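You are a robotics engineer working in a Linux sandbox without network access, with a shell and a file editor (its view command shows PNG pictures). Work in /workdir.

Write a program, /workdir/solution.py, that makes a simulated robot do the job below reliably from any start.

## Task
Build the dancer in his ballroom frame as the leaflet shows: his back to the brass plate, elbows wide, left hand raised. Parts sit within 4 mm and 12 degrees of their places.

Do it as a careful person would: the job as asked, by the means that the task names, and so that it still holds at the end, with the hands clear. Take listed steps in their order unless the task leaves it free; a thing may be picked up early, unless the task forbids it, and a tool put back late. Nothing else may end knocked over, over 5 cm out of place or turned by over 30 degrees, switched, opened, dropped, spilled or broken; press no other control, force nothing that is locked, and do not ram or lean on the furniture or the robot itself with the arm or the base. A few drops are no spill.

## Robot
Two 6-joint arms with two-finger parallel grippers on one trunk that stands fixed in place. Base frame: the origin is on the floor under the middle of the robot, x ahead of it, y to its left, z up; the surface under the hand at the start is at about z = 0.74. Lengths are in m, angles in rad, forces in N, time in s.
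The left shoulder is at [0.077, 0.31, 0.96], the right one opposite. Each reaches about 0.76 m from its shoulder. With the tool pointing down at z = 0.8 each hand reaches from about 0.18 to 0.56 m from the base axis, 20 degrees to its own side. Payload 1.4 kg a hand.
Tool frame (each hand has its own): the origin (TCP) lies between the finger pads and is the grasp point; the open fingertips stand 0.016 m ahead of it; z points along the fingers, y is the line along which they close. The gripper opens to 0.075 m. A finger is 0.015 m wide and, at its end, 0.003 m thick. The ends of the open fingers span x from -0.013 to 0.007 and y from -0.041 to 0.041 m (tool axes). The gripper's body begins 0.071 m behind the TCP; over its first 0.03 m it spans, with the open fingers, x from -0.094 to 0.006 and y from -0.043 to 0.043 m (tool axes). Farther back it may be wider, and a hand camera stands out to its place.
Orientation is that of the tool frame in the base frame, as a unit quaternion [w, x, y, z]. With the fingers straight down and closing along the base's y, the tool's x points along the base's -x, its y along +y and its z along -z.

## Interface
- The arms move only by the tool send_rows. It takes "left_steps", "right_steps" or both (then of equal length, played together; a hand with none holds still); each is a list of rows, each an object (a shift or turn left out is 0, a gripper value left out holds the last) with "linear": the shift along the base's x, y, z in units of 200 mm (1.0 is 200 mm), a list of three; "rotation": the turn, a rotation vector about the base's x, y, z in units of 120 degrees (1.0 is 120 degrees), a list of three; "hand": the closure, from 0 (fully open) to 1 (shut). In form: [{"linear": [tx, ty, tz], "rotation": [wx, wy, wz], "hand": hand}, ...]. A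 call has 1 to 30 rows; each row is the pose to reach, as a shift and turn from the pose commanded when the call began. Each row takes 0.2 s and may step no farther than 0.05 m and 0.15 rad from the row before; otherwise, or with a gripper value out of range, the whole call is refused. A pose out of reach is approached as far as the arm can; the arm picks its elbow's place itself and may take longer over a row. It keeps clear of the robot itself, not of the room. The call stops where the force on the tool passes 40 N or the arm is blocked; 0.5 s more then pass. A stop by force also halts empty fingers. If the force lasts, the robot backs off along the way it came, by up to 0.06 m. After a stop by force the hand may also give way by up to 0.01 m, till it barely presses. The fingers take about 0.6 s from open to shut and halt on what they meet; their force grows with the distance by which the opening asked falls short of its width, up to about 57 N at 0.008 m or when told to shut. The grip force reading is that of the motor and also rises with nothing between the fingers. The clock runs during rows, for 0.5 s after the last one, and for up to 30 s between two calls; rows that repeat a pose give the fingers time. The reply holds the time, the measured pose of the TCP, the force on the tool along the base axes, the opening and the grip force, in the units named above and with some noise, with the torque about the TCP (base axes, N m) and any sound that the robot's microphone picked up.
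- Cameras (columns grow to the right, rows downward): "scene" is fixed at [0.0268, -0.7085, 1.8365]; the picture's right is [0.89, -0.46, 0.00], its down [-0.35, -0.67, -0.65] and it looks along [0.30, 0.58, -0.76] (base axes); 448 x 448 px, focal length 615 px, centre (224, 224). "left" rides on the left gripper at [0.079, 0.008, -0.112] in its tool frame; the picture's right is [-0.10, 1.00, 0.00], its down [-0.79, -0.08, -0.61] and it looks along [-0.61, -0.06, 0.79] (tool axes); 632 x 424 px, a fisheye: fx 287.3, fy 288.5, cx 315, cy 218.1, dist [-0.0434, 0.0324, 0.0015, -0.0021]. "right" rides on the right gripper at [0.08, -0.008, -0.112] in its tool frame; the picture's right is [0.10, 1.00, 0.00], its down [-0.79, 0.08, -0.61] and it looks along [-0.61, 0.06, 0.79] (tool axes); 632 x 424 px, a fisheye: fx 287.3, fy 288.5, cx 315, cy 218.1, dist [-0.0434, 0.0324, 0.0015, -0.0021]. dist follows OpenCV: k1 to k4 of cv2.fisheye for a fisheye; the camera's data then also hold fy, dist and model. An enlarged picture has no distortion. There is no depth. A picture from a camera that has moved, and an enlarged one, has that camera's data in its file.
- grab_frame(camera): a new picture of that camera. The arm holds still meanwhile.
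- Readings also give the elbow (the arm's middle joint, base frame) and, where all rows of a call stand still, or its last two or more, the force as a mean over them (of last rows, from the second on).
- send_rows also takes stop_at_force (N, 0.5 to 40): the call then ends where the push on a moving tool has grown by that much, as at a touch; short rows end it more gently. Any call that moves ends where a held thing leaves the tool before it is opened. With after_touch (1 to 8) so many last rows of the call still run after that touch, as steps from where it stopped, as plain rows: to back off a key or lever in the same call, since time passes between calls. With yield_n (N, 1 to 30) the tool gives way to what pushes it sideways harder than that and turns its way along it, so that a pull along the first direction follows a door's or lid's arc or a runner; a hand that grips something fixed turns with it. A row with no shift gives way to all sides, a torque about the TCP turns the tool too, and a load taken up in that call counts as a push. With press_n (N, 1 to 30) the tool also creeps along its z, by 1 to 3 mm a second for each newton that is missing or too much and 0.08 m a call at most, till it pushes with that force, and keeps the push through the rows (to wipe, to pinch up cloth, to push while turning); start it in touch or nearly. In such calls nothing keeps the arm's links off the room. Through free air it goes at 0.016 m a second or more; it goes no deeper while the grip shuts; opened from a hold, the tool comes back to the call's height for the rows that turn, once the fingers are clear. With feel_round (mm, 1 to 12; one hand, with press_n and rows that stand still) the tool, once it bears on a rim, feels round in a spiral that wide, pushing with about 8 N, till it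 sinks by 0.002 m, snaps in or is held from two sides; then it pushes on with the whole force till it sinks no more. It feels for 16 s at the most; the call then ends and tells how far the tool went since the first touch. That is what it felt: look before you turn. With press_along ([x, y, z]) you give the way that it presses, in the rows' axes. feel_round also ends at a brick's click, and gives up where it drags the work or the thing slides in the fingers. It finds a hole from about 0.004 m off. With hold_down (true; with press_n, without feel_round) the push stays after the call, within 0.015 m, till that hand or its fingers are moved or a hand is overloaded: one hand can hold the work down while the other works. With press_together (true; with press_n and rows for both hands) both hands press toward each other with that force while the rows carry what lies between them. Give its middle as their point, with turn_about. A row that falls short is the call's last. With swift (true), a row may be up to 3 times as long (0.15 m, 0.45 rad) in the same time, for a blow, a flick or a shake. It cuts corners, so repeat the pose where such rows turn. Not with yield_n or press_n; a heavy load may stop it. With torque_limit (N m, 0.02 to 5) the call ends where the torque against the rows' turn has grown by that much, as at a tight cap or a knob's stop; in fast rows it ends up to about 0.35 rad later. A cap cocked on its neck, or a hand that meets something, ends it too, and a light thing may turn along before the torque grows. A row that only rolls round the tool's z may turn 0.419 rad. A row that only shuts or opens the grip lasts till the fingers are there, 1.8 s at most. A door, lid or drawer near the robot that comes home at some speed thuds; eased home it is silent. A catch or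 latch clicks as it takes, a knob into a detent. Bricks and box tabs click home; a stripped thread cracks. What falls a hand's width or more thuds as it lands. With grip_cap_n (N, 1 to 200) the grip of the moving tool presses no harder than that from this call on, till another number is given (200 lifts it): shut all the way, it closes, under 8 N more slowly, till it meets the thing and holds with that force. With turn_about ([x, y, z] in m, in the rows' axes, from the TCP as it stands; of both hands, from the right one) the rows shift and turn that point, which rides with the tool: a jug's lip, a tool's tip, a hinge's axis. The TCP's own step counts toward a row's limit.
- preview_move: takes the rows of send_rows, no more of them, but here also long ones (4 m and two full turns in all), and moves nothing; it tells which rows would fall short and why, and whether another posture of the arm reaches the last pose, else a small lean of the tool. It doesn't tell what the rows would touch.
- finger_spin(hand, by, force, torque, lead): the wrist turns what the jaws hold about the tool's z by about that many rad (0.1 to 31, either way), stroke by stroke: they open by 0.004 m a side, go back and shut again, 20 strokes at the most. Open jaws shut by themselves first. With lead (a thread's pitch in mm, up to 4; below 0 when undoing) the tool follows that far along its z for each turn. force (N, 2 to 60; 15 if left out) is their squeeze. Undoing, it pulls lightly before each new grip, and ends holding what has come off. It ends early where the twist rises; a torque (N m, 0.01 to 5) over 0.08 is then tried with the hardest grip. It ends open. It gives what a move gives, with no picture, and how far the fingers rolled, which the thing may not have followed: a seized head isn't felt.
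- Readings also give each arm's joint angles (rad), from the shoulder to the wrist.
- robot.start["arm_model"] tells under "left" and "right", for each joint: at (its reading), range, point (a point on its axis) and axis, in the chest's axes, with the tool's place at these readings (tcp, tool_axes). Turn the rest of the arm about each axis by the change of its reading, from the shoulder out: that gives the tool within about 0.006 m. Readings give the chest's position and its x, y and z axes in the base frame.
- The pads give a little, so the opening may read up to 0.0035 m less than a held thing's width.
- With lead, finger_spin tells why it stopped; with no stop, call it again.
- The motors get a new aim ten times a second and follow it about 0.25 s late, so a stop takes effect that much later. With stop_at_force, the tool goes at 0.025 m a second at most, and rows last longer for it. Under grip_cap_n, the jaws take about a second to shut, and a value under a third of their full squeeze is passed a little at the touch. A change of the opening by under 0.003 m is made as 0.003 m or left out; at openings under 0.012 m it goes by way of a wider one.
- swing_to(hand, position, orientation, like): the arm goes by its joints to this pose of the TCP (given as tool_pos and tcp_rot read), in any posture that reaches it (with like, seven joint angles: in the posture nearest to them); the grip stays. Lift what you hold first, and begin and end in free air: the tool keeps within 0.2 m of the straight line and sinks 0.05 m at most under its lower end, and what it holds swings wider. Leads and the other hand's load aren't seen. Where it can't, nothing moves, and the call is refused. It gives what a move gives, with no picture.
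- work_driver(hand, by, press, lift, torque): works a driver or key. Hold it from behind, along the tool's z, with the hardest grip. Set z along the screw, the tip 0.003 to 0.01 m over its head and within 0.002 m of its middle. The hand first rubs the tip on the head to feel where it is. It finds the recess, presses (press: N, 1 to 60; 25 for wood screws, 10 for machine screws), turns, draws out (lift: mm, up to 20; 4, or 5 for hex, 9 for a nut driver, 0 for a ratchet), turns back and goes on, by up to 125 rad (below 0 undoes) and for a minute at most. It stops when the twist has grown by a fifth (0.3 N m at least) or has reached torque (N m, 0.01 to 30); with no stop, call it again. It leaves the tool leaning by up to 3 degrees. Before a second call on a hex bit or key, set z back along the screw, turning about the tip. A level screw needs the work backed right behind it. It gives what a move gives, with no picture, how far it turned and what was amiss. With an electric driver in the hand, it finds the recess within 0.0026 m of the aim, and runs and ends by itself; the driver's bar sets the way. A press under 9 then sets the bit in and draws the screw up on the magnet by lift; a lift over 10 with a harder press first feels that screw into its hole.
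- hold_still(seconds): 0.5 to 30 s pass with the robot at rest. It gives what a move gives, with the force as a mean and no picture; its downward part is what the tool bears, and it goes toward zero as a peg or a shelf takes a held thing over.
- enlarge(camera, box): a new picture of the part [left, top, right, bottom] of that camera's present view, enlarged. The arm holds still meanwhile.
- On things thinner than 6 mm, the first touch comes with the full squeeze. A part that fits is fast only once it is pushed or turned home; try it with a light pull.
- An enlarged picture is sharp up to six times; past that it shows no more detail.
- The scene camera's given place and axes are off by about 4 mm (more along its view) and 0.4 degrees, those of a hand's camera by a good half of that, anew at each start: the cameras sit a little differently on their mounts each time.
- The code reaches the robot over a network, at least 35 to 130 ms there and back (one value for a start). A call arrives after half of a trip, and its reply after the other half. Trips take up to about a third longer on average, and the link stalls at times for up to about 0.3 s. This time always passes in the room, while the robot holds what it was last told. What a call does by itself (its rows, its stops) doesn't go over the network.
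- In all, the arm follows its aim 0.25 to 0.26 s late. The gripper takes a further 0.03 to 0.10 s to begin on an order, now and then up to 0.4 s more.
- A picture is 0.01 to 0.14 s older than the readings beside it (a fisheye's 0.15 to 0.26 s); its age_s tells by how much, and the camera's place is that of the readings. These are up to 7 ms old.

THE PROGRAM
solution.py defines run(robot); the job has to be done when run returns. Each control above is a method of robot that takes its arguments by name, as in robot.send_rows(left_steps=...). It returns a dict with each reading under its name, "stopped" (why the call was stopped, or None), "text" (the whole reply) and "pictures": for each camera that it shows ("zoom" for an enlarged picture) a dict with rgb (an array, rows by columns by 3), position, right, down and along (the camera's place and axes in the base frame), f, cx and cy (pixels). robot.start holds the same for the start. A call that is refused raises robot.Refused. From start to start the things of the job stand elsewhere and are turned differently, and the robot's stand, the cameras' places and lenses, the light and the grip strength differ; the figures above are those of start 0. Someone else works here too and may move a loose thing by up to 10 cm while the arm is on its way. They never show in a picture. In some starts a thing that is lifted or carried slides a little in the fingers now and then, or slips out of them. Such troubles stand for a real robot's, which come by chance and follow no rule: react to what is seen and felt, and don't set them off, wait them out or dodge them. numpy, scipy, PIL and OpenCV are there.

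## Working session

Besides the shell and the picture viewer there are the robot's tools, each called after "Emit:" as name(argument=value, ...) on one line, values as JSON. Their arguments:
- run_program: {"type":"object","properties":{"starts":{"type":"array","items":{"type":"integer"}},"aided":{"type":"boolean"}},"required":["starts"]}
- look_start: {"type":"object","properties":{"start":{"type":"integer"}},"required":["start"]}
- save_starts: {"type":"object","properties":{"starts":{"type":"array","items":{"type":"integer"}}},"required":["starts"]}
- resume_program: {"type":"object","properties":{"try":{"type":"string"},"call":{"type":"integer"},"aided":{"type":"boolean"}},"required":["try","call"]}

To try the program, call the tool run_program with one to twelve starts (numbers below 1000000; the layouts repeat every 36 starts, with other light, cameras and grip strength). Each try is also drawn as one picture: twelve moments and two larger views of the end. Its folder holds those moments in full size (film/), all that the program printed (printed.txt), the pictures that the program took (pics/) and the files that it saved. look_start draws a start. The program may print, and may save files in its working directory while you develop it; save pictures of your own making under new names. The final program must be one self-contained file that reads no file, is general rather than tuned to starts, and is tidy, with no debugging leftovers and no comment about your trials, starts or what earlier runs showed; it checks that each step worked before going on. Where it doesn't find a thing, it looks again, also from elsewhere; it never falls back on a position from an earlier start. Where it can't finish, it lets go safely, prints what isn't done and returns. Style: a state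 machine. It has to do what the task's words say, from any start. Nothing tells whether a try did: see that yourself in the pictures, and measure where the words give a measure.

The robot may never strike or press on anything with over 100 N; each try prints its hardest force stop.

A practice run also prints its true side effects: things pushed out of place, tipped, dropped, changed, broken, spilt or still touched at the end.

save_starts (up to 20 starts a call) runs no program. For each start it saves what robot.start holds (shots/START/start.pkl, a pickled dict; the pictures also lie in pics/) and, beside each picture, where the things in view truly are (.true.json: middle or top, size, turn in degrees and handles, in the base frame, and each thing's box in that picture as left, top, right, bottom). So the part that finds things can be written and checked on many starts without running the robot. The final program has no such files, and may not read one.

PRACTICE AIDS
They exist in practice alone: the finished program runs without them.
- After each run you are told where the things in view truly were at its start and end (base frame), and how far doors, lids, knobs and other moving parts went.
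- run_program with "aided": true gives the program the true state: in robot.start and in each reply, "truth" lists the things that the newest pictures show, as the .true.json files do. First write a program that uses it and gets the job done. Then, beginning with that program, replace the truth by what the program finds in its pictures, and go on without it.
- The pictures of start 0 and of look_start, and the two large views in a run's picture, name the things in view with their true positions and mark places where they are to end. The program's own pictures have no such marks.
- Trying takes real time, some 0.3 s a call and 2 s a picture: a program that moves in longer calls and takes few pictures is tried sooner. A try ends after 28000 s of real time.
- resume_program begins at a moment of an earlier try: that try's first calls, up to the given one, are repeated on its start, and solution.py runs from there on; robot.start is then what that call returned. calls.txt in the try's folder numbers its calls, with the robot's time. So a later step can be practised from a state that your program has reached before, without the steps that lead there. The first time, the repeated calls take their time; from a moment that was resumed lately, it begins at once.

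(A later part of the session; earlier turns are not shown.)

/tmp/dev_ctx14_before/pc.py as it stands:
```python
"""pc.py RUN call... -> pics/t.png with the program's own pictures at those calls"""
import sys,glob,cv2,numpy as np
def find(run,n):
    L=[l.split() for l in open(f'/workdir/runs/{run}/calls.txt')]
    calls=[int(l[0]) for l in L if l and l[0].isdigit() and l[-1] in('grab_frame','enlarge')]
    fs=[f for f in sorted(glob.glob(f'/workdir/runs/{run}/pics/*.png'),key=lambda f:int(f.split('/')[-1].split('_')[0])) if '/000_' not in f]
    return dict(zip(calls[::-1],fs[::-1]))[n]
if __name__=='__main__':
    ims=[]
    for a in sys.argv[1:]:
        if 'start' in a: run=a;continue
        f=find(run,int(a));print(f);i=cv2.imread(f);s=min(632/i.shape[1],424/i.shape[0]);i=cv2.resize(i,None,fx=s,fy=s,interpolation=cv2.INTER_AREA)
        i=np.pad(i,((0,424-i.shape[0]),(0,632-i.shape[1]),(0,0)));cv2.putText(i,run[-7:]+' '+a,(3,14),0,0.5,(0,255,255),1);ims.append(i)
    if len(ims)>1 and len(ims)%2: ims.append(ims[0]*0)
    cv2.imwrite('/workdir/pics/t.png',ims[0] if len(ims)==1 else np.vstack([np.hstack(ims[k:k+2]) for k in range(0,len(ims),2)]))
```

```bash
cd /workdir; tail -190 runs/045_start68/calls.txt | awk '{printf "%s:%s:%s ", $1,$2,substr($4,1,4)} END{print ""}'; cat dev/k_plan.py
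```

```text
874:1621.8:enla 875:1625.8:send 876:1626.8:hold 877:1626.9:enla 878:1627.1:enla 879:1631.1:send 880:1632.1:send 881:1636.3:send 882:1637.3:hold 883:1637.4:enla 884:1637.5:enla 885:1650.0:send 886:1653.2:send 887:1659.4:send 888:1660.5:hold 889:1660.5:grab 890:1664.0:send 891:1672.6:send 892:1673.6:hold 893:1673.7:grab 894:1677.2:send 895:1685.1:send 896:1686.2:hold 897:1686.2:grab 898:1689.8:send 899:1697.4:send 900:1698.5:hold 901:1698.5:grab 902:1701.9:send 903:1716.3:send 904:1717.3:hold 905:1717.4:grab 906:1729.2:send 907:1730.2:hold 908:1730.3:grab 909:1733.6:send 910:1741.2:send 911:1742.3:hold 912:1742.3:grab 913:1745.7:send 914:1748.9:send 915:1752.0:send 916:1759.4:send 917:1760.4:hold 918:1760.5:grab 919:1763.8:send 920:1767.0:send 921:1774.3:send 922:1775.3:hold 923:1775.4:grab 924:1778.8:send 925:1787.1:send 926:1788.1:hold 927:1788.2:grab 928:1791.5:send 929:1794.7:send 930:1802.7:send 931:1803.7:hold 932:1803.8:grab 933:1807.3:send 934:1810.5:send 935:1818.9:send 936:1820.0:hold 937:1820.0:grab 938:1823.4:send 939:1831.5:send 940:1832.5:hold 941:1832.6:grab 942:1835.9:send 943:1843.4:send 944:1844.5:hold 945:1844.5:grab 946:1847.9:send 947:1851.1:send 948:1859.2:send 949:1860.3:hold 950:1860.3:grab 951:1863.7:send 952:1871.5:send 953:1872.5:hold 954:1872.6:grab 955:1876.2:send 956:1884.1:send 957:1885.2:hold 958:1885.2:grab 959:1888.6:send 960:1891.8:send 961:1901.7:send 962:1902.8:hold 963:1902.8:grab 964:1906.2:send 965:1915.0:send 966:1916.0:hold 967:1916.1:grab 968:1919.7:send 969:1927.9:send 970:1929.0:hold 971:1929.0:grab 972:1932.4:send 973:1935.6:send 974:1945.1:send 975:1946.1:hold 976:1946.2:grab 977:1957.9:send 978:1958.9:hold 979:1959.0:grab 980:1962.5:send 981:1972.4:send 982:1973.5:hold 983:1973.5:grab 984:1977.1:send 985:1986.4:send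 986:1987.5:hold 987:1987.5:grab 988:2001.5:send 989:2002.6:hold 990:2002.6:grab 991:2006.0:send 992:2017.8:send 993:2018.8:hold 994:2018.8:grab 995:2022.2:send 996:2025.3:send 997:2033.5:send 998:2034.6:hold 999:2034.7:grab 1000:2038.0:send 1001:2051.7:send 1002:2052.7:send 1003:2053.7:hold 1004:2053.8:grab 1005:2057.1:send 1006:2069.1:send 1007:2070.1:hold 1008:2070.2:grab 1009:2073.5:send 1010:2081.0:send 1011:2082.1:hold 1012:2082.1:grab 1013:2085.7:send 1014:2088.9:send 1015:2092.1:send 1016:2102.9:send 1017:2103.9:hold 1018:2104.0:grab 1019:2107.4:send 1020:2117.8:send 1021:2118.9:hold 1022:2118.9:grab 1023:2122.3:send 1024:2130.4:send 1025:2131.4:hold 1026:2131.5:grab 1027:2135.1:send 1028:2143.4:send 1029:2144.5:hold 1030:2144.5:grab 1031:2148.1:send 1032:2156.0:send 1033:2157.0:hold 1034:2157.1:grab 1035:2160.5:send 1036:2168.4:send 1037:2169.5:hold 1038:2169.6:grab 1039:2172.9:send 1040:2176.1:send 1041:2186.6:send 1042:2187.7:hold 1043:2187.7:grab 1044:2191.1:send 1045:2201.1:send 1046:2202.1:hold 1047:2202.2:grab 1048:2205.5:send 1049:2213.2:send 1050:2214.2:hold 1051:2214.3:grab 1052:2217.9:send 1053:2231.8:send 1054:2232.8:hold 1055:2232.9:grab 1056:2236.2:send 1057:2237.3:hold 1058:2237.3:enla 1059:2241.2:send 1060:2244.9:send 1061:2245.9:send 1062:2250.1:send 1063:2254.4:send 
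from j_find import *


# ---------------------------------------------------------------- the leaflet's steps

class Step:
    """One part goes down on a peg. Its seat (mm, degrees) is given in the axes of the thing that bears the peg."""

    def __init__(self, name, kind, bearer, seat, yaw, peg_length, turns=1):
        self.name, self.kind, self.bearer, self.length = name, kind, bearer, peg_length * MM
        self.seat = pose(about(2, yaw * DEG), np.multiply(seat, MM))
        self.seats = self.seat @ pose(about(2, np.arange(turns) * 2 * np.pi / turns))

    def locks(self, step):
        """Whether this step's part keeps that of another step from coming off."""
        apart = self.seat[:3, 3] - step.seat[:3, 3]
        return self.bearer == step.name or (self.bearer == step.bearer and apart[2] > 0 and abs(apart[0]) < 20 * MM)


STEPS = [
    *[Step(f'{side} {kind}', kind, 'plinth', (x, -7.5, z), 0, 164 - z, turns)
      for kind, z, turns in (('shoe', 17, 1), ('shin', 30.7, 4), ('thigh', 90.1, 4)) for side, x in (('left', -16.65), ('right', 16.65))],
    Step('pelvis', 'pelvis', 'plinth', (0, -7.5, 149.5), 0, 14.5, 2),
    Step('lower waist ring', 'waist ring', 'pelvis', (0, 0, 30), 0, 44, 2),
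    Step('upper waist ring', 'waist ring', 'pelvis', (0, 0, 40.9), 0, 33.1, 2),
    Step('chest', 'chest', 'pelvis', (0, 0, 51.2), 0, 22.8),
    Step('left scapula', 'left scapula', 'chest', (-30.7, 0, 42), 0, 23.9),
    Step('right scapula', 'right scapula', 'chest', (30.7, 0, 42), 0, 23.9),
    Step('left upper arm', 'upper arm', 'chest', (-30.7, 0, 49.8), 165, 16.1),
    Step('right upper arm', 'upper arm', 'chest', (30.7, 0, 49.8), 15, 16.1),
    Step('raised forearm', 'raised forearm', 'left upper arm', (55.5, 0, 8.9), 0, 8.4),
    Step('level forearm', 'level forearm', 'right upper arm', (55.5, 0, 8.9), 90, 8.4),
    Step('raised hand', 'raised hand', 'raised forearm', (11.4, 0, 49.7), 0, 9.2),
    Step('level hand', 'level hand', 'level forearm', (47.45, 0, -0.8), 0, 9.2),
    Step('neck ring', 'neck ring', 'chest', (0, 0, 67.8), 0, 26, 4),
    Step('head', 'head', 'chest', (0, 0, 78), 0, 15.8),
]


# ---------------------------------------------------------------- grips

def around(axis=EZ, start=EX, angles=range(0, 180, 15)):
    """Lines across an axis, at these angles (degrees) from a start."""
    axes = frame(axis, start)
    return [np.cos(angle * DEG) * axes[:, 0] + np.sin(angle * DEG) * axes[:, 1] for angle in angles]


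ROLLED, SWUNG = around(EX, EY, (0, 15, 30, 45, 68, 90, 112, 135, 150, 165)), around(EZ, EY, range(-45, 46, 15))
# Where each part may be pinched: a point (mm), the lines along which the fingers close, and a cost.
PINCHES = {
    'shoe': [((0, 3, 6.5), [EX], 0), ((0, 14, 6), [EX], 0.1), ((0, 12.85, 5), [EY], 1.5), ((0, 8, 7), [EZ], 1)],
    'shin': [((0, 0, 33), around(), 0.1), ((0, 0, 44), around(), 0)],
    'thigh': [((0, 0, 34), around(), 0.2), ((0, 0, 46), around(), 0)],
    'pelvis': [((0, 0, 15), [EY], 0), ((0, 0, 13), [EX], 0.8), ((0, 0, 48), [EX, EY], 0.2), ((0, 0, 62), [EX, EY], 0.4)],
    'waist ring': [((0, 0, 5.5), [EY], 0), ((0, 0, 5.5), [EX], 0.5), ((14, 0, 5.5), [EZ], 0.5), ((-14, 0, 5.5), [EZ], 0.5)],
    'chest': [((0, 0, 29), [EY], 0), ((0, 0, 50), [EY], 0.5), ((0, 0, 80), [EX, EY], 0.3), ((0, 0, 86), [EX, EY], 0.4),
              ((0, 0, 11), [EX], 2), *[((x * 30.7, 0, 59), around(angles=(15 * x, 90 + 15 * x)), 1.5) for x in (-1, 1)],
              *[((x, y, 21), [EZ], 1.5) for x in (-22, 22) for y in (-8, 8)]],
    'upper arm': [((0, 0, 9), SWUNG, 0.4), ((19, 0, 9), ROLLED, 0)],
    'raised forearm': [((1.5, 0, 12), around(), 0.3), ((4.2, 0, 24), around((1, 0, 4)), 0), ((7.5, 0, 37), around((1, 0, 3.5)), 0.3)],
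    'level forearm': [((0, 0, 4.5), SWUNG, 0.4), ((22, 0, 0), ROLLED, 0)],
    'raised hand': [((0, 0, 7), around(angles=range(-30, 31, 15)), 0.1), ((0, 0, 20), [EX], 0.3), ((0, 0, 27), [EY], 0.6)],
    'level hand': [((0, 0, 5), SWUNG, 0.3), ((20, 0, 1.6), [EY], 0), ((26, 0, 3), [EY], 0.3), ((32, 0, 1.6), [EZ], 1.2), ((0, 0, 4.5), [EZ], 0.5)],
    'neck ring': [((0, 0, 5.5), around(), 0), ((0, 0, 7.5), around(), 0.3), ((0, 0, 5.5), [EZ], 1)],
    'head': [((0, -0.6, 26), around(), 0)],
}
for _side, _kind in ((-1, 'left scapula'), (1, 'right scapula')):
    PINCHES[_kind] = [((0, -14, 3.9), [EX], 0), ((0, -2, 3.9), [EX], 0), ((0, -8, 3.9), [EY], 0.1), ((0, -12, 3.9), [EZ], 0.5),
                      ((-15 * _side, -24.4, -14), [EY], 0.8), ((-17 * _side, -24.4, 1), [EY], 0.8)]
# Where on the pads (tool axes, mm) the pinched point may lie, and a cost.
PADS = [((0, 0, 3), 0), ((0, 0, 8), 0.15), ((0, 0, 11.5), 0.5), ((3.5, 0, 11), 0.7), ((-3.5, 0, 11), 0.7)]


def backed(tools, distance):
    return shifted(tools, -distance * tools[..., :3, 2])


class Grips:
    """Ways to hold a part: the tool's poses in the part's axes, the widths between the pads, costs, and how far the
    fingers open. A grip that is already taken is known better than one that is planned, and gets some leeway."""

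    def __init__(self, shape, found):
        columns = [np.array(column) for column in zip(*found)]
        alone, (poses, widths, _, _) = Space([(shape, np.eye(4))]), columns
        clear = np.min([alone.hand_clear(backed(poses, d), widths + 5 * MM, 3 * MM) for d in (0, 0.01, 0.02)], 0)
        self.poses, self.widths, self.costs, play = (column[(clear > 0.5 * MM) & (widths < WIDEST - 5 * MM)] for column in columns)
        self.openings, self.leeways = np.minimum(self.widths + play, WIDEST), np.zeros(len(self.poses))

    def plus(self, **more):
        joined = copy.copy(self)
        for name, values in more.items():
            setattr(joined, name, np.concatenate([getattr(self, name), values]))
        return joined

    def and_taken(self, arm):
        """These grips, and last the one in which an arm holds the part."""
        width = arm.opening + 1 * MM
        return self.plus(poses=[inverse(arm.held.T)], widths=[width], costs=[0], openings=[min(width + 13 * MM, WIDEST)], leeways=[2 * MM])


def bite(points, T):
    """Closes the pads of a tool on the points of a part. Gives the tool's pose, the width, which points each pad
    meets, and how far the two places are from lying opposite each other."""
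    local = apply(inverse(T), points)
    k = np.flatnonzero((np.abs(local[:, 0]) < 6.4 * MM) & (np.abs(local[:, 2] - 3 * MM) < 10.4 * MM))
    if len(k) < 10:
        return T, 0, (k, k), np.inf
    y = local[k, 1]
    met = k[y < y.min() + 0.5 * MM], k[y > y.max() - 0.5 * MM]
    a, b = (local[side, ::2] for side in met)
    askew = np.linalg.norm(np.maximum(a.min(0) - b.max(0), b.min(0) - a.max(0)).clip(0)) / (np.ptp(y) + 1e-6)
    return shifted(T, T[:3, 1] * (y.min() + y.max()) / 2), np.ptp(y), met, askew


def slant(normals, line):
    return np.arccos(min(abs(unit(normals.sum(0)) @ line), 1))


def pinch(shape, centre, line, cost, pads):
    """The grips of one pinch. Slanted faces cost more, and so do pads that don't bear opposite each other, since they turn the part."""
    points, normals, _ = shape.skin(1.2 * MM)
    along = (points - centre) @ line
    near = np.linalg.norm(points - centre - along[:, None] * line, axis=1) < 3 * MM
    near &= np.abs(along) < (36 * MM if np.abs(along[near]).min() > 4.5 * MM else 5 * MM)
    ends = along[near].min(), along[near].max()
    cost += min(max(slant(normals[near & (np.abs(along - end) < 2 * MM)], line) for end in ends) / (20 * DEG), 1.2) ** 2
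    points = points[(along > ends[0] - 3 * MM) & (along < ends[1] + 3 * MM)]
    across = frame(line, EZ if abs(line[2]) < 0.9 else EX)[:, [1, 2, 0]] @ about(1, np.arange(24) * 15 * DEG)
    rotations = np.concatenate([across, across @ about(2, np.pi)])
    for pad, more in pads:
        for T in pose(rotations, centre - rotations @ pad * MM):
            T, width, _, askew = bite(points, T)
            yield T, width, cost + more + min(askew / 0.2, 1.6) ** 2, 13 * MM


@functools.cache
def grips(kind):
    return Grips(SHAPES[kind], [grip for centre, lines, cost in PINCHES[kind] for line in lines for grip in
                                pinch(SHAPES[kind], np.multiply(centre, MM), line, cost, PADS[:3] if len(lines) > 7 else PADS)])


def improvise(shape, T, space, random, count=2500):
    """Grips made up for a part that lies awkwardly: from above, no deeper than the ground lets them, and opened less."""
    points, normals, _ = shape.skin(1.2 * MM)
    lines = unit((normals[random.integers(len(points), size=count)] @ T[:3, :3].T + 0.15 * random.normal(size=(count, 3))) * [1, 1, 0.5])
    rotations = frame(lines, -EZ)[..., [1, 2, 0]] @ about(1, random.uniform(-60, 60, count) * DEG)
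    rotations = np.where(random.random((count, 1, 1)) < 0.5, rotations, rotations @ about(2, np.pi))
    pads = random.uniform((-4, 0, 2), (4, 0, 12), (count, 3))[..., None] * MM
    for tool in pose(rotations, apply(T, points[random.integers(len(points), size=count)]) - (rotations @ pads)[..., 0]):
        hold, width, _, _ = bite(points, inverse(T) @ tool)
        low = min(space.above(SOLID_FINGERS[side], T @ hold @ jaw(side, width + play)) for side in (1, -1) for play in (0, 8 * MM))
        hold, width, met, askew = bite(points, inverse(T) @ shifted(T @ hold, max(1.2 * MM - low, 0) * EZ))
        if askew < 0.25 and (angle := max(slant(normals[side], hold[:3, 1]) for side in met)) < 32 * DEG:
            rim = min(np.ptp(apply(inverse(hold), points[side])[:, 0]) for side in met)
            yield hold, width, 2 + (angle / (20 * DEG)) ** 2 + (askew / 0.2) ** 2 + (1 - rim / (5 * MM)).clip(0), 8 * MM


def upright(ups):
    """The rotations that turn these directions upward."""
    return np.swapaxes(frame(ups, [0.8, 0.5, 0.33]), 1, 2)


def resting(kind, up):
    """The rotations in which a part may be put down, to be taken anew; among them the one nearest to its present up."""
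    limb = [EZ, -EZ, EY, -EY]
    ups = {'left scapula': [-EZ, (0.7, 0, 0.7), (0, -0.7, 0.7), EY], 'right scapula': [-EZ, (-0.7, 0, 0.7), (0, -0.7, 0.7), EY],
           'level hand': [(0.25, 0, 1), EY, -EY], 'raised hand': [EZ, EX, -EX], 'chest': [EZ, EY, -EY], 'upper arm': limb,
           'level forearm': limb, 'waist ring': [EZ, -EZ], 'neck ring': [EZ, -EZ], 'shoe': [EZ, EX, -EX]}.get(kind, [EZ])
    steady = rests(SHAPES[kind])
    return upright(steady[np.unique((np.array(ups + [up]) @ steady.T).argmax(1))])


# ---------------------------------------------------------------- planning how a part gets to its seat

STAND_OFF, BACK_OFF, LIFT = 18 * MM, 40 * MM, 25 * MM
ON_PEG, THREADED = 5 * MM, 9 * MM    # depths from which a hole has surely found its peg, and from which the fingers may let go
REGRIP_COST, LAST_RESORT, DETOUR_COST = 4.0, 10.0, 40.0    # of one more grip, of too small a margin, and of a way on that isn't known yet


def penalty(margin, least, enough):
    """A cost that rises as a margin shrinks. Below the least it is that of a last resort, and soon endless."""
    return np.where(margin > least / 4, 2 * ((enough - margin) / (enough - least)).clip(0) ** 2 + LAST_RESORT * (margin < least), np.inf)


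def varied(poses, costs, count):
    """The numbers of cheap poses that differ from each other."""
    costs, chosen = costs.copy(), []
    while len(chosen) < count and np.isfinite(costs.min()):
        chosen.append(costs.argmin())
        shift, angle = gap(poses, poses[chosen[-1]])
        costs += (1 - shift / 0.015 - angle / 0.7).clip(0) * 2
        costs[chosen[-1]] = np.inf
    return chosen


class Plan:
    """The next move of a part: which arm holds it how, and where it goes.
    way 'seat': the goal is a seat in the bearer's axes, and the fingers let go at the release height above it.
    way 'table' or 'air': the goal is a pose in the room, in which the part is taken anew."""

    def __init__(self, cost, part, arm, table, grip, way, goal, release=0.0):
< truncated lines 204-230 >
...         clear[k] = np.minimum(clear[k], space.hand_clear(tools[k], table.widths[k], 8 * MM))
        return costs + penalty(clear + table.leeways, 1.5 * MM, 7 * MM)

    def at_seat(self, arm, space, step, seat, table, costs):
        """The costs of setting a part on its peg with each grip, and how high above its seat each would let go."""
        def tools_at(height, k):
            return shifted(seat, height * EZ) @ table.poses[k]

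        alive, best, release = np.flatnonzero(np.isfinite(costs)), np.full(len(costs), np.inf), np.zeros(len(costs))
        clear, strain = np.full(len(costs), 8 * MM), np.zeros(len(costs))
        least = max(step.length - THREADED, 1.5 * MM)
        for height in [step.length + STAND_OFF, step.length + 8 * MM, step.length, *np.linspace(least, 1.5 * MM, int(least / 0.012) + 2)]:
            strain[alive] = np.maximum(strain[alive], self.reach(arm, tools_at(height, alive), table.leeways[alive]))
            alive = alive[np.isfinite(strain[alive]) & (clear[alive] > 0)]
            if not len(alive):
                break
            tools, widths, leeways = tools_at(height, alive), table.widths[alive], table.leeways[alive]
            clear[alive] = np.minimum(clear[alive], np.minimum(space.hand_clear(tools, widths, 8 * MM), space.arm_clear(arm.hand, tools)) + leeways)
            if height <= least:
                free = np.min([clear[alive]] + [space.hand_clear(backed(tools, d), widths + 7 * MM, 8 * MM) + leeways
                                                for d in (0, 0.012, 0.025, BACK_OFF)], 0)
                cost = penalty(free, 1 * MM, 6 * MM) + np.maximum(strain[alive], self.reach(arm, backed(tools, BACK_OFF / 2), leeways)) \
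                    + height / 0.025 + (height / 0.04) ** 2
                better = cost < best[alive]
                best[alive[better]], release[alive[better]] = cost[better], height
        return costs + best, release

    def taking(self, part, table):
        """The costs for each arm to come to hold the part with each grip."""
        room, holder = self.room, self.room.holder(part)
        if holder is None:
            space = room.space(without=[part])
            return np.array([self.at_rest(arm, space, self.lying(part, space), table, table.costs) for arm in room.arms])
        leaving = [item for d in (0, BACK_OFF / 2) for item in hand_outline(backed(holder.tool, d), holder.opening + 8 * MM)]
        space = room.space(holder.other, without=[part], extra=leaving)
        return np.array([np.where(table.leeways, 0, np.inf) if arm is holder else
                         self.at_rest(arm, space, part.pose, table, np.where(table.leeways, np.inf, table.costs + 2)) for arm in room.arms])

    def lying(self, part, space):
        """The pose of a loose part, set on the ground if it seems to be just above or below it."""
        points = apply(part.pose, part.shape.hull)
        hover = (points[:, 2] - space.ground(points, -3 * MM)).min()
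        return shifted(part.pose, -hover * EZ) if hover < 3 * MM else part.pose

    def plan(self, part, step, bearer, avoid=()):
        """The cheapest plan for a part, or None. avoid: arms and grips that were tried before."""
        room, holder = self.room, self.room.holder(part)
        space, table = room.space(without=[part]), grips(part.kind).and_taken(holder) if holder else grips(part.kind)
        taking = self.taking(part, table)
        if not holder and ((taking < 3).sum() < 12 or len(avoid) > 3):
            if found := list(improvise(part.shape, self.lying(part, space), space, room.random)):
                table = table.plus(**vars(Grips(part.shape, found)))
                taking = self.taking(part, table)
        if not np.isfinite(taking.min()):
            return None
        dislike = np.zeros_like(taking)
        for arm, hold in avoid:
            shift, angle = gap(table.poses, hold)
            dislike[room.arms.index(arm)] += 2 * ((shift < 12 * MM) & (angle < 25 * DEG))
        if holder:
            dislike[room.arms.index(holder), -1] = max(dislike[room.arms.index(holder), -1] - 2, 0)

        def direct(wanted):
            """The best plan without a regrip, and the costs of seating the part with each of the wanted grips."""
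            found = np.array([[self.at_seat(arm, space, step, bearer.pose @ seat, table, costs) for seat in step.seats]
                              for arm, costs in zip(room.arms, np.where(wanted, 0, np.inf))])
            total = (taking + dislike)[:, None] + found[:, :, 0]
            side, seat, grip = np.unravel_index(total.argmin(), total.shape)
            return Plan(total.min(), part, room.arms[side], table, grip, 'seat', step.seats[seat], found[side, seat, 1, grip]), found[:, :, 0].min(1)

        plans = [direct(taking < taking.min() + REGRIP_COST)[0]]
        if plans[0].cost > taking.min() + REGRIP_COST + 1:
            plans[0], holding = direct(np.ones_like(taking, bool))
            anew = dislike + table.costs + np.where(table.leeways, np.inf, REGRIP_COST)
            for regrips in (1, 2, 3):
                plans += [plan for way in (self.by_air, self.by_table) for plan in way(part, space, table, taking + dislike, holding + anew)]
                if regrips == 3 or min(plan.cost for plan in plans) < taking.min() + (regrips + 2) * REGRIP_COST:
                    break
                holding = np.minimum(holding, self.foresee(part, table, holding + anew)).clip(max=DETOUR_COST if regrips > 1 else np.inf)
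        best = min(plans, key=lambda plan: plan.cost)
        return best if np.isfinite(best.cost) else None

    def foresee(self, part, table, onward):
        """A guess at what it costs to go on from each grip by way of one more regrip.
        onward: the costs of taking the part anew with each grip and going on from there."""
        costs = np.full_like(onward, np.inf)
        for side in (0, 1):
            for last in varied(table.poses, onward[1 - side], 10):
                taker = Space([item for d, openings in ((0, table.widths), (0, table.openings), (0.02, table.openings))
                               for item in hand_outline(backed(table.poses[last], d), openings[last])])
                clear = taker.hand_clear(table.poses, table.widths + 8 * MM, 9 * MM)
                costs[side] = np.minimum(costs[side], onward[1 - side, last] + 2 + penalty(clear, 3 * MM, 8 * MM))
        for rotation in resting(part.kind, part.pose[2, :3]):
            tools = pose(rotation, -(part.shape.hull @ rotation[2]).min() * EZ) @ table.poses
            lowest = np.min([apply(T, shape.hull)[..., 2].min(1) for shape, T in hand_outline(tools, table.openings)], 0)
            there = penalty(lowest, 0.5 * MM, 3 * MM) + penalty(-0.6 - tools[:, 2, 2], 0.1, 0.3)
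            costs = np.minimum(costs, there + (there + onward).min())
        return costs

    def leave(self, part):
        """A plan to put a held part down anywhere, if need be from a little above the table; or None."""
        holder = self.room.holder(part)
        table = grips(part.kind).and_taken(holder)
        taking = np.full((2, len(table.poses)), np.inf)
        taking[self.room.arms.index(holder), -1] = 0
        space = self.room.space(without=[part])
        plans = [plan for drop in (0, 3, 10) for plan in self.by_table(part, space, table, taking, np.zeros_like(taking), drop * MM)]
        return min(plans, key=lambda plan: plan.cost + plan.release / MM, default=None)

    def tamping(self, part, height):
        """An arm, and its tool's pose in the part's axes, for pushing a part that far down its peg with the shut
        fingertips; or None. They bear on an upward face, well inside its rim and near the hole."""
        room, count = self.room, 4000
        points, normals, _ = part.shape.skin(1.2 * MM)
        points = points[normals[:, 2] > 0.8]
        around_it = cKDTree(points).query_ball_point(points, 2.5 * MM, return_length=True)
        k = room.random.integers(len(points), size=count)
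        rotations = frame(-sphere(2 * count)[:count], [0.3, 0.9, 0.1]) @ about(2, room.random.uniform(0, 2 * np.pi, count))
        corners = ring(square(6 * MM, 2.4 * MM), 13.4 * MM) @ np.swapaxes(rotations, 1, 2)
        touches = pose(rotations, points[k] - corners[np.arange(count), corners[..., 2].argmin(1)])
        costs = np.linalg.norm(points[k, :2], axis=1) / (5 * MM) + 3 * (1 - around_it[k] / around_it.max())
        costs += penalty(Space([(part.shape, np.eye(4))]).hand_clear(shifted(touches, 3 * MM * EZ), np.zeros(count), 4 * MM), 0.5 * MM, 1.5 * MM)
        space, tools, found = room.space(without=[part]), part.pose @ touches, []
        ways = [shifted(tools, -(height + 1 * MM) * EZ)] + [backed(shifted(tools, 5 * MM * EZ), d) for d in (0, BACK_OFF / 2, BACK_OFF)]
        for arm in room.arms:
            total = costs + np.max([self.reach(arm, way) for way in ways], 0)
            k = np.argsort(total)[:600]
            clear = np.min([np.minimum(space.hand_clear(way[k], np.zeros(len(k)), 6 * MM), space.arm_clear(arm.hand, way[k])) for way in ways], 0)
            total = total[k] + penalty(clear, 0.7 * MM, 4 * MM)
            found.append((total.min(), arm, touches[k[total.argmin()]]))
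        cost, arm, touch = min(found, key=lambda item: item[0])
        return (arm, touch) if np.isfinite(cost) else None

    def by_air(self, part, space, table, taking, onward):
        """Plans in which the other hand takes the part over."""
        pairs = []
        for side in (0, 1):
            lasts = np.array(varied(table.poses, onward[1 - side], 120))
            for first in varied(table.poses, taking[side], 20 if len(lasts) else 0):
                giver = Space([item for d, more in ((0, 0), (0, 8 * MM), (BACK_OFF / 2, 8 * MM))
                               for item in hand_outline(backed(table.poses[first], d), table.widths[first] + more)])
                clear = np.min([giver.hand_clear(backed(table.poses[lasts], d), table.openings[lasts], 9 * MM) for d in (0, 0.02)]
                               + [giver.hand_clear(table.poses[lasts], table.widths[lasts], 8 * MM) + 1 * MM], 0)
                costs = taking[side, first] + onward[1 - side, lasts] + penalty(clear, 2.5 * MM, 8 * MM)
                pairs += [(costs[k], side, first, lasts[k]) for k in np.argsort(costs)[:3] if np.isfinite(costs[k])]
        for cost, side, first, last in sorted(pairs)[:12]:
            meeting = self.meeting(self.room.arms[side], space, table.poses[[first, last]], table.openings[last])
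            if meeting is not None:
                return [Plan(cost, part, self.room.arms[side], table, first, 'air', meeting)]
        return []

    def meeting(self, giver, space, holds, opening):
        """A pose for a part in which two hands can hold it at once, or None."""
        room, count = self.room, 20000
        arms = giver, giver.other
        places = pose(Rotation.random(count, room.random).as_matrix(), room.random.uniform((0.26, -0.2, 0.84), (0.45, 0.25, 1.12), (count, 3)))
        costs = 4 * places[:, 2, 3] + 15 * (room.table.T[0, 3] + TABLE_LOW[0] + 0.1 - places[:, 0, 3]).clip(0)    # low, and well over the table
        costs += sum(self.reach(arm, backed(places @ hold, d)) for arm, hold in zip(arms, holds) for d in (0, BACK_OFF))
        for k in np.argsort(costs)[:min(150, np.isfinite(costs).sum())]:
            tools = places[k] @ holds
            ways = [np.stack([tool, backed(tool, BACK_OFF)]) for tool in tools]
            if all(min(space.hand_clear(way, opening).min(), space.arm_clear(arm.hand, way, ball_centres(other.side, other.hand.joints(tool))).min())
                   > 18 * MM for arm, other, way, tool in zip(arms, arms[::-1], ways, tools[::-1])):
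                return places[k]
        return None

    def places(self, part, space, rotations):
        """Poses, with these rotations and any turn about the upright, in which a part might be put down on free places of the table."""
        room, shape = self.room, part.shape
        spots = flat_poses(room.table.T, np.arange(-0.12, 0.25, 0.015), np.arange(-0.45, 0.46, 0.015))[:, :3, 3]
        spots[:, 2] = space.ground(spots)
        points = space.bundles.reshape(-1, 3)
        points = points[(points[:, 2] > TABLE_HEIGHT + MAT_HEIGHT + 0.5 * MM) & (points[:, 2] < 1.1)]
        low = points[:, 2] < TABLE_HEIGHT + 0.05
        free = np.min([cKDTree(points[low, :2]).query(spots[:, :2])[0], cKDTree(points[~low, :2]).query(spots[:, :2])[0] - 0.035,
                       np.abs(space.off_mats(spots)) + 0.012], 0) - shape.radius
        chosen = []
        for want in ((0.3, 0.02), (0.4, 0.0), (0.33, -0.14), (0.4, 0.2), (0.38, 0.36), (0.3, 0.3)):
            merit = np.minimum(free, 0.05) - 0.25 * np.linalg.norm(spots[:, :2] - want, axis=1)
            merit[free < 0.015] = -np.inf
            if np.isfinite(merit.max()):
                chosen.append(merit.argmax())
                free[np.linalg.norm(spots - spots[chosen[-1]], axis=1) < 0.03] = 0
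        rotations = (about(2, np.arange(12) * 30 * DEG) @ rotations[:, None]).reshape(-1, 3, 3)
        offsets = -rotations @ shape.middle
        offsets[:, 2] = -(rotations[:, 2] @ shape.hull.T).min(1)
        return pose(rotations, spots[chosen][:, None] + offsets).reshape(-1, 4, 4)

    def by_table(self, part, space, table, taking, onward, drop=0.0):
        """Plans in which the part is put down first; with a drop, it is let go that high by a hand that points down.
        The costs of a place are guessed low, and checked once it looks best."""
        rotations = upright(-inverse(part.T)[None, :3, 2]) if drop else resting(part.kind, part.pose[2, :3])
        arms, places, checked = self.room.arms, shifted(self.places(part, space, rotations), drop * EZ), set()
        costs = np.full((2, len(places), len(table.poses)), np.inf, np.float32)
        useful = np.flatnonzero((taking.min(0) < taking.min() + 6) | (onward.min(0) < onward.min() + 6))
        for p, place in enumerate(places):
            k = useful[table.poses[useful, :3, 2] @ place[2, :3] < -0.3]
            k = k[apply(place @ table.poses[k], PALM.hull)[..., 2].min(1) > space.ground(place[:3, 3]) + 5 * MM]
            for side, arm in enumerate(arms):
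                costs[side, p, k] = self.reach(arm, place @ table.poses[k])
        for _ in range(80 if len(places) else 0):
            total = taking[:, None] + costs + (costs + onward[:, None]).min((0, 2))[:, None]
            side, p, grip = np.unravel_index(total.argmin(), total.shape)
            if not np.isfinite(total.min()):
                break
            if p in checked:
                return [Plan(total.min(), part, arms[side], table, grip, 'table', shifted(places[p], -drop * EZ), drop)]
            checked.add(p)
            for side, arm in enumerate(arms):
                costs[side, p] = self.at_rest(arm, space, places[p], table, np.where(np.isfinite(costs[side, p]), 0, np.inf))
        return []
```

View /workdir/runs/045_start68/film.png

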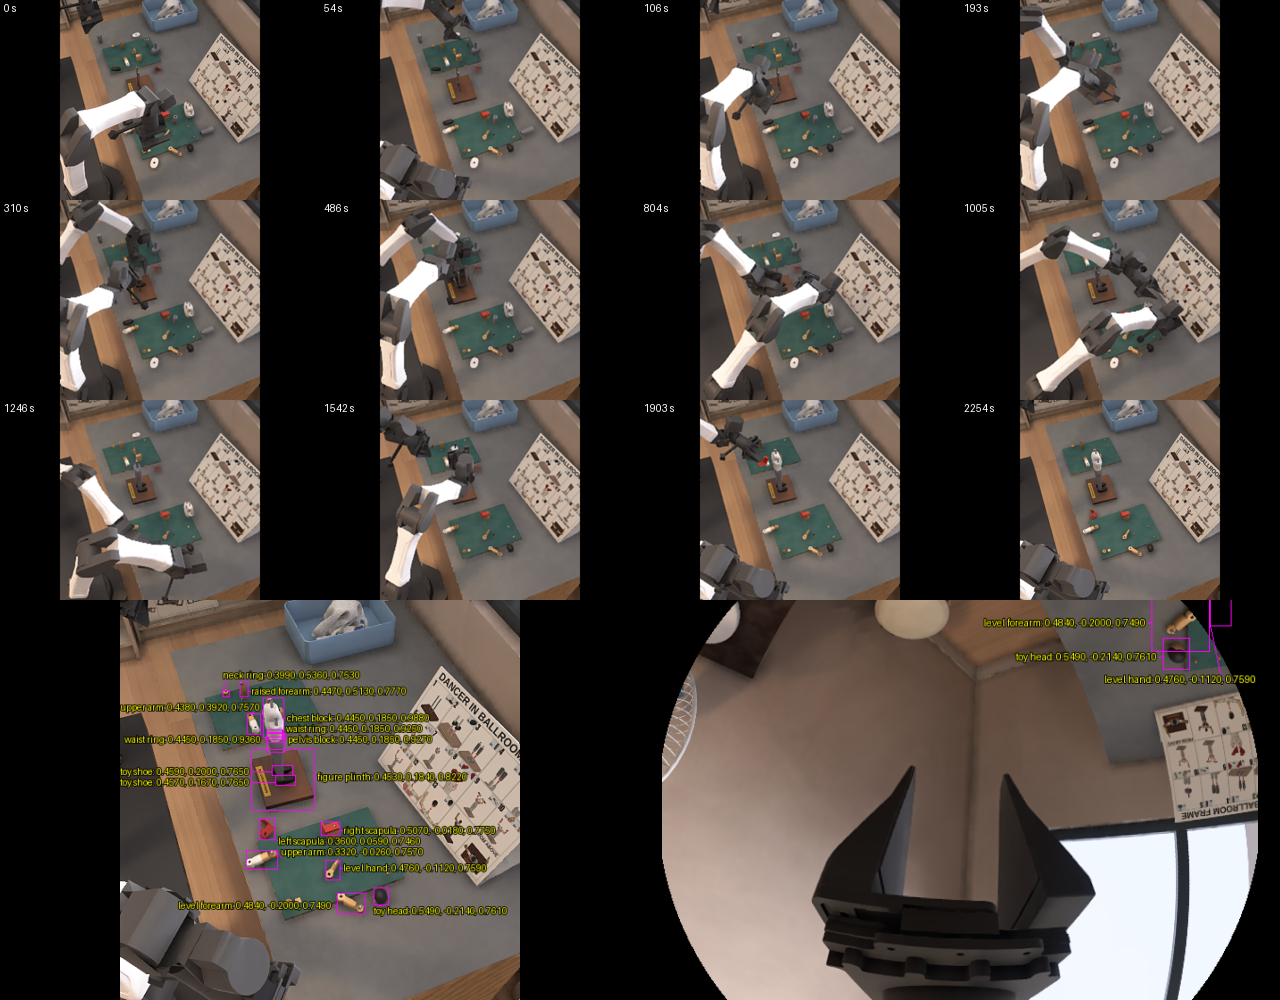

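```bash
cd /workdir; for r in 039_start18 040_start18 040_start23 036_start* 035_start* 045_start68 045_start34 045_start59; do for d in runs/$r; do [ -d $d ] && echo $d $(stat -c %w $d | cut -c12-19) $(stat -c %y $d/solution.py | cut -c12-19) $(stat -c %y $d/film.png | cut -c12-19) $(tail -1 $d/calls.txt); done; done; cat dev/t25.py; sed -n 200,232p dev/k_plan.py; python dev/pc.py 045_start68 877 878 883 884
```

```text
runs/039_start18 08:39:47 08:39:47 00:00:00 17 8.1 s preview_move
runs/040_start18 08:43:44 08:43:44 00:00:00 155 151.5 s grab_frame
runs/040_start23 08:43:46 08:43:46 00:00:00 156 150.5 s grab_frame
runs/036_start5 03:27:51 03:27:51 00:00:00 187 203.7 s enlarge
runs/035_start3 03:00:00 03:00:00 00:00:00 206 284.3 s enlarge
runs/035_start5 02:59:58 02:59:58 00:00:00 213 310.3 s send_rows
runs/035_start6 03:00:06 03:00:06 00:00:00 225 325.5 s enlarge
runs/045_start68 11:34:55 11:34:55 00:00:00 1063 2254.4 s send_rows
runs/045_start34 11:34:19 11:34:19 00:00:00 1554 2847.2 s send_rows
runs/045_start59 11:34:19 11:34:19 00:00:00 2073 3831.9 s send_rows
"""mock run: perfect robot, vision stubbed, random failures. t25.py RUN_startS failure_rate seed"""
import os,glob,sys,time,traceback
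os.environ['OMP_NUM_THREADS']=os.environ['OPENBLAS_NUM_THREADS']='1'
from l_job import *
import l_job,j_find,dbg,drive,builtins
np.set_printoptions(precision=1,suppress=True,linewidth=200)
run,rate,seed=sys.argv[1],float(sys.argv[2]),int(sys.argv[3]);rng=np.random.default_rng(seed)
os.makedirs('/tmp/mock',exist_ok=True);os.chdir('/tmp/mock')
INSIDE=[]
class Mock:
    class Refused(Exception): pass
    def __init__(s): s.n=0;s.rows=0
    def setup(s,J):
        s.J=J;s.T={a.side:a.aim.copy() for a in J.room.arms};s.o={a.side:a.opening for a in J.room.arms}
    def reply(s):
        r={'stopped':None,'text':''};s.n+=1
        for k,T in s.T.items():
            x,y,z,w=Rotation.from_matrix(T[:3,:3]).as_quat();r[k+'_tcp_rot']=[w,x,y,z];r[k+'_tool_pos']=T[:3,3].copy();r[k+'_opening']=s.o[k];r[k+'_gripper_force']=0;r[k+'_ft_force']=r[k+'_ft_torque']=[0,0,0]
        s.last=r;return r
    def hold_still(s,seconds): return s.reply()
    def send_rows(s,**k):
        side='left' if 'left_steps' in k else 'right';rows=k[side+'_steps'];T0=s.T[side];prev=T0;s.rows+=len(rows)
        for row in rows:
            T=pose(turn(np.array(row['rotation'])*120*DEG)@T0[:3,:3],T0[:3,3]+np.array(row['linear'])*.2)
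            a,b=gap(T,prev)
            if a>.05 or b>.15: raise s.Refused(f'row too long {a:.3f} {b:.3f}')
            prev=T
            arm=[a for a in s.J.room.arms if a.side==side][0]
            if arm.held and len(rows)>1 and sys._getframe(2).f_code.co_name=='follow':
                p=apply(inverse(s.J.room.table.T),(T@inverse(arm.read)@arm.tool)[:3,3]);INSIDE.append((min((p[:2]-TABLE_LOW).min(),(TABLE_HIGH-p[:2]).min()),p[2]))
        s.T[side]=T
        if 'hand' in row:
            o=(1-row['hand'])*WIDEST;arm=[a for a in s.J.room.arms if a.side==side][0]
            if o==0:
                caller=sys._getframe(3).f_code.co_name
                o=s.o[side] if arm.held else s.J.plan.width-.001 if caller=='close_on' else 0
                if rng.random()<rate*(3 if caller=='recover' else 1): o=0
            s.o[side]=o
        return s.reply()
robot=Mock()
J,name=dbg.load(sorted(glob.glob(f'/workdir/runs/{run}/ck/*choose.pkl'))[0],robot);drive.mend(J);robot.setup(J)
for p in J.room.parts:
    if p.kind=='waist ring' and p.pose[2,2]<0: p.put(p.pose@RING_FLIP,p.carrier)
home={p:(p.pose.copy()) for p in J.room.parts}
Room.snap=lambda s,arm,point=None,width=None:(arm.settle(),object())[1]
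def observe(s,pictures,things,*a,**k): return {t:(0.9 if rng.random()>rate/8 else 0.1) for t in things}
Room.observe=observe
def examine(s,part,pictures,moves):
    if not pictures: print('  NO PICTURES',sys._getframe(1).f_code.co_name);return False
    if sys._getframe(1).f_code.co_name=='verify' and rng.random()<4*rate: part.put(shifted(part.pose,.004*EZ),part.carrier)
    return rng.random()>rate
Finder.examine=examine
Finder.take_stock=lambda s,arm,earlier:None
def comb(s,low,high):
    R=s.room;R.dismiss(R.arms[0]);R.dismiss(R.arms[1])
    for p,T in home.items():
        if p not in R.parts: R.parts.append(p);R.assume(p,T,R.table)
Finder.comb=comb
l_job.hole_turn=lambda *a:0 if rng.random()>5*rate else None
real=builtins.print
def quiet(*a,**k):
    if not(a and str(a[0]).startswith('   ')): real(*a,**k)
builtins.print=quiet
state=getattr(J,name);t=time.time();cur=None;line=[]
while state:
    if J.step is not cur:
        if cur: real(f'{cur.name:17s}{time.time()-t:4.0f}s',' '.join(line),flush=True)
        cur=J.step;line=[];t=time.time()
    if state.__name__ not in('choose','decide','take','gauge','align','thread','lower','verify'): line.append(state.__name__)
    state=J.advance(state)
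real(' '.join(line),'calls',robot.n,'rows',robot.rows)
N={'plinth':np.eye(4)}
for st in STEPS: N[st.name]=N[st.bearer]@st.seat
real('worst seat',np.max([gap(J.room.plinth.pose@N[k],p.pose) for k,p in J.built.items()],0)*1000,len(J.built))
I=np.array(INSIDE);real('table x %.2f'%J.room.table.T[0,3],'carried rows',len(I),'outside %.2f'%(I[:,0]<0).mean(),'<4cm %.2f'%(I[:,0]<.04).mean(),'<8cm %.2f'%(I[:,0]<.08).mean(),'height %.2f'%I[:,1].mean())

    def __init__(self, cost, part, arm, table, grip, way, goal, release=0.0):
        self.cost, self.part, self.arm, self.way, self.goal, self.release = cost, part, arm, way, goal, release
        self.hold, self.width, self.opening = table.poses[grip], table.widths[grip], table.openings[grip]


class Planner:
    """Finds grips with which a part can be taken and set on its peg, if need be by way of the table or of the other hand."""

    def __init__(self, room):
        self.room = room

    def reach(self, arm, tools, leeways=0):
        """The cost of tool poses for the joints."""
        return penalty(slack(arm.hand.joints(tools, rough=True)) + 15 * leeways, 0.05, 0.25)

    def at_rest(self, arm, space, T, table, costs):
        """The costs of taking or leaving a part in a pose with each grip."""
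        tools, openings = T @ table.poses, table.openings
        ways = [tools, backed(tools, BACK_OFF / 2), backed(tools, BACK_OFF), shifted(tools, LIFT * EZ)]
        costs = costs + np.max([self.reach(arm, way, table.leeways) for way in ways], 0)
        clear = np.full(len(tools), FAR)
        for way in ways[:4 if space.balls is None else 3]:
            k = np.flatnonzero(np.isfinite(costs) & (clear > -1 * MM))
            if len(k):
                clear[k] = np.min([clear[k], space.hand_clear(way[k], openings[k], 8 * MM), space.arm_clear(arm.hand, way[k])], 0)
        k = np.flatnonzero(np.isfinite(costs) & (clear > -1 * MM))
        if space.balls is not None and len(k):    # the fingers mustn't close on those of the other hand
            clear[k] = np.minimum(clear[k], space.hand_clear(tools[k], table.widths[k], 8 * MM))
        return costs + penalty(clear + table.leeways, 1.5 * MM, 7 * MM)

    def at_seat(self, arm, space, step, seat, table, costs):
        """The costs of setting a part on its peg with each grip, and how high above its seat each would let go."""
/workdir/runs/045_start68/pics/939_zoom.png
/workdir/runs/045_start68/pics/940_zoom.png
/workdir/runs/045_start68/pics/945_zoom.png
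/workdir/runs/045_start68/pics/946_zoom.png
```

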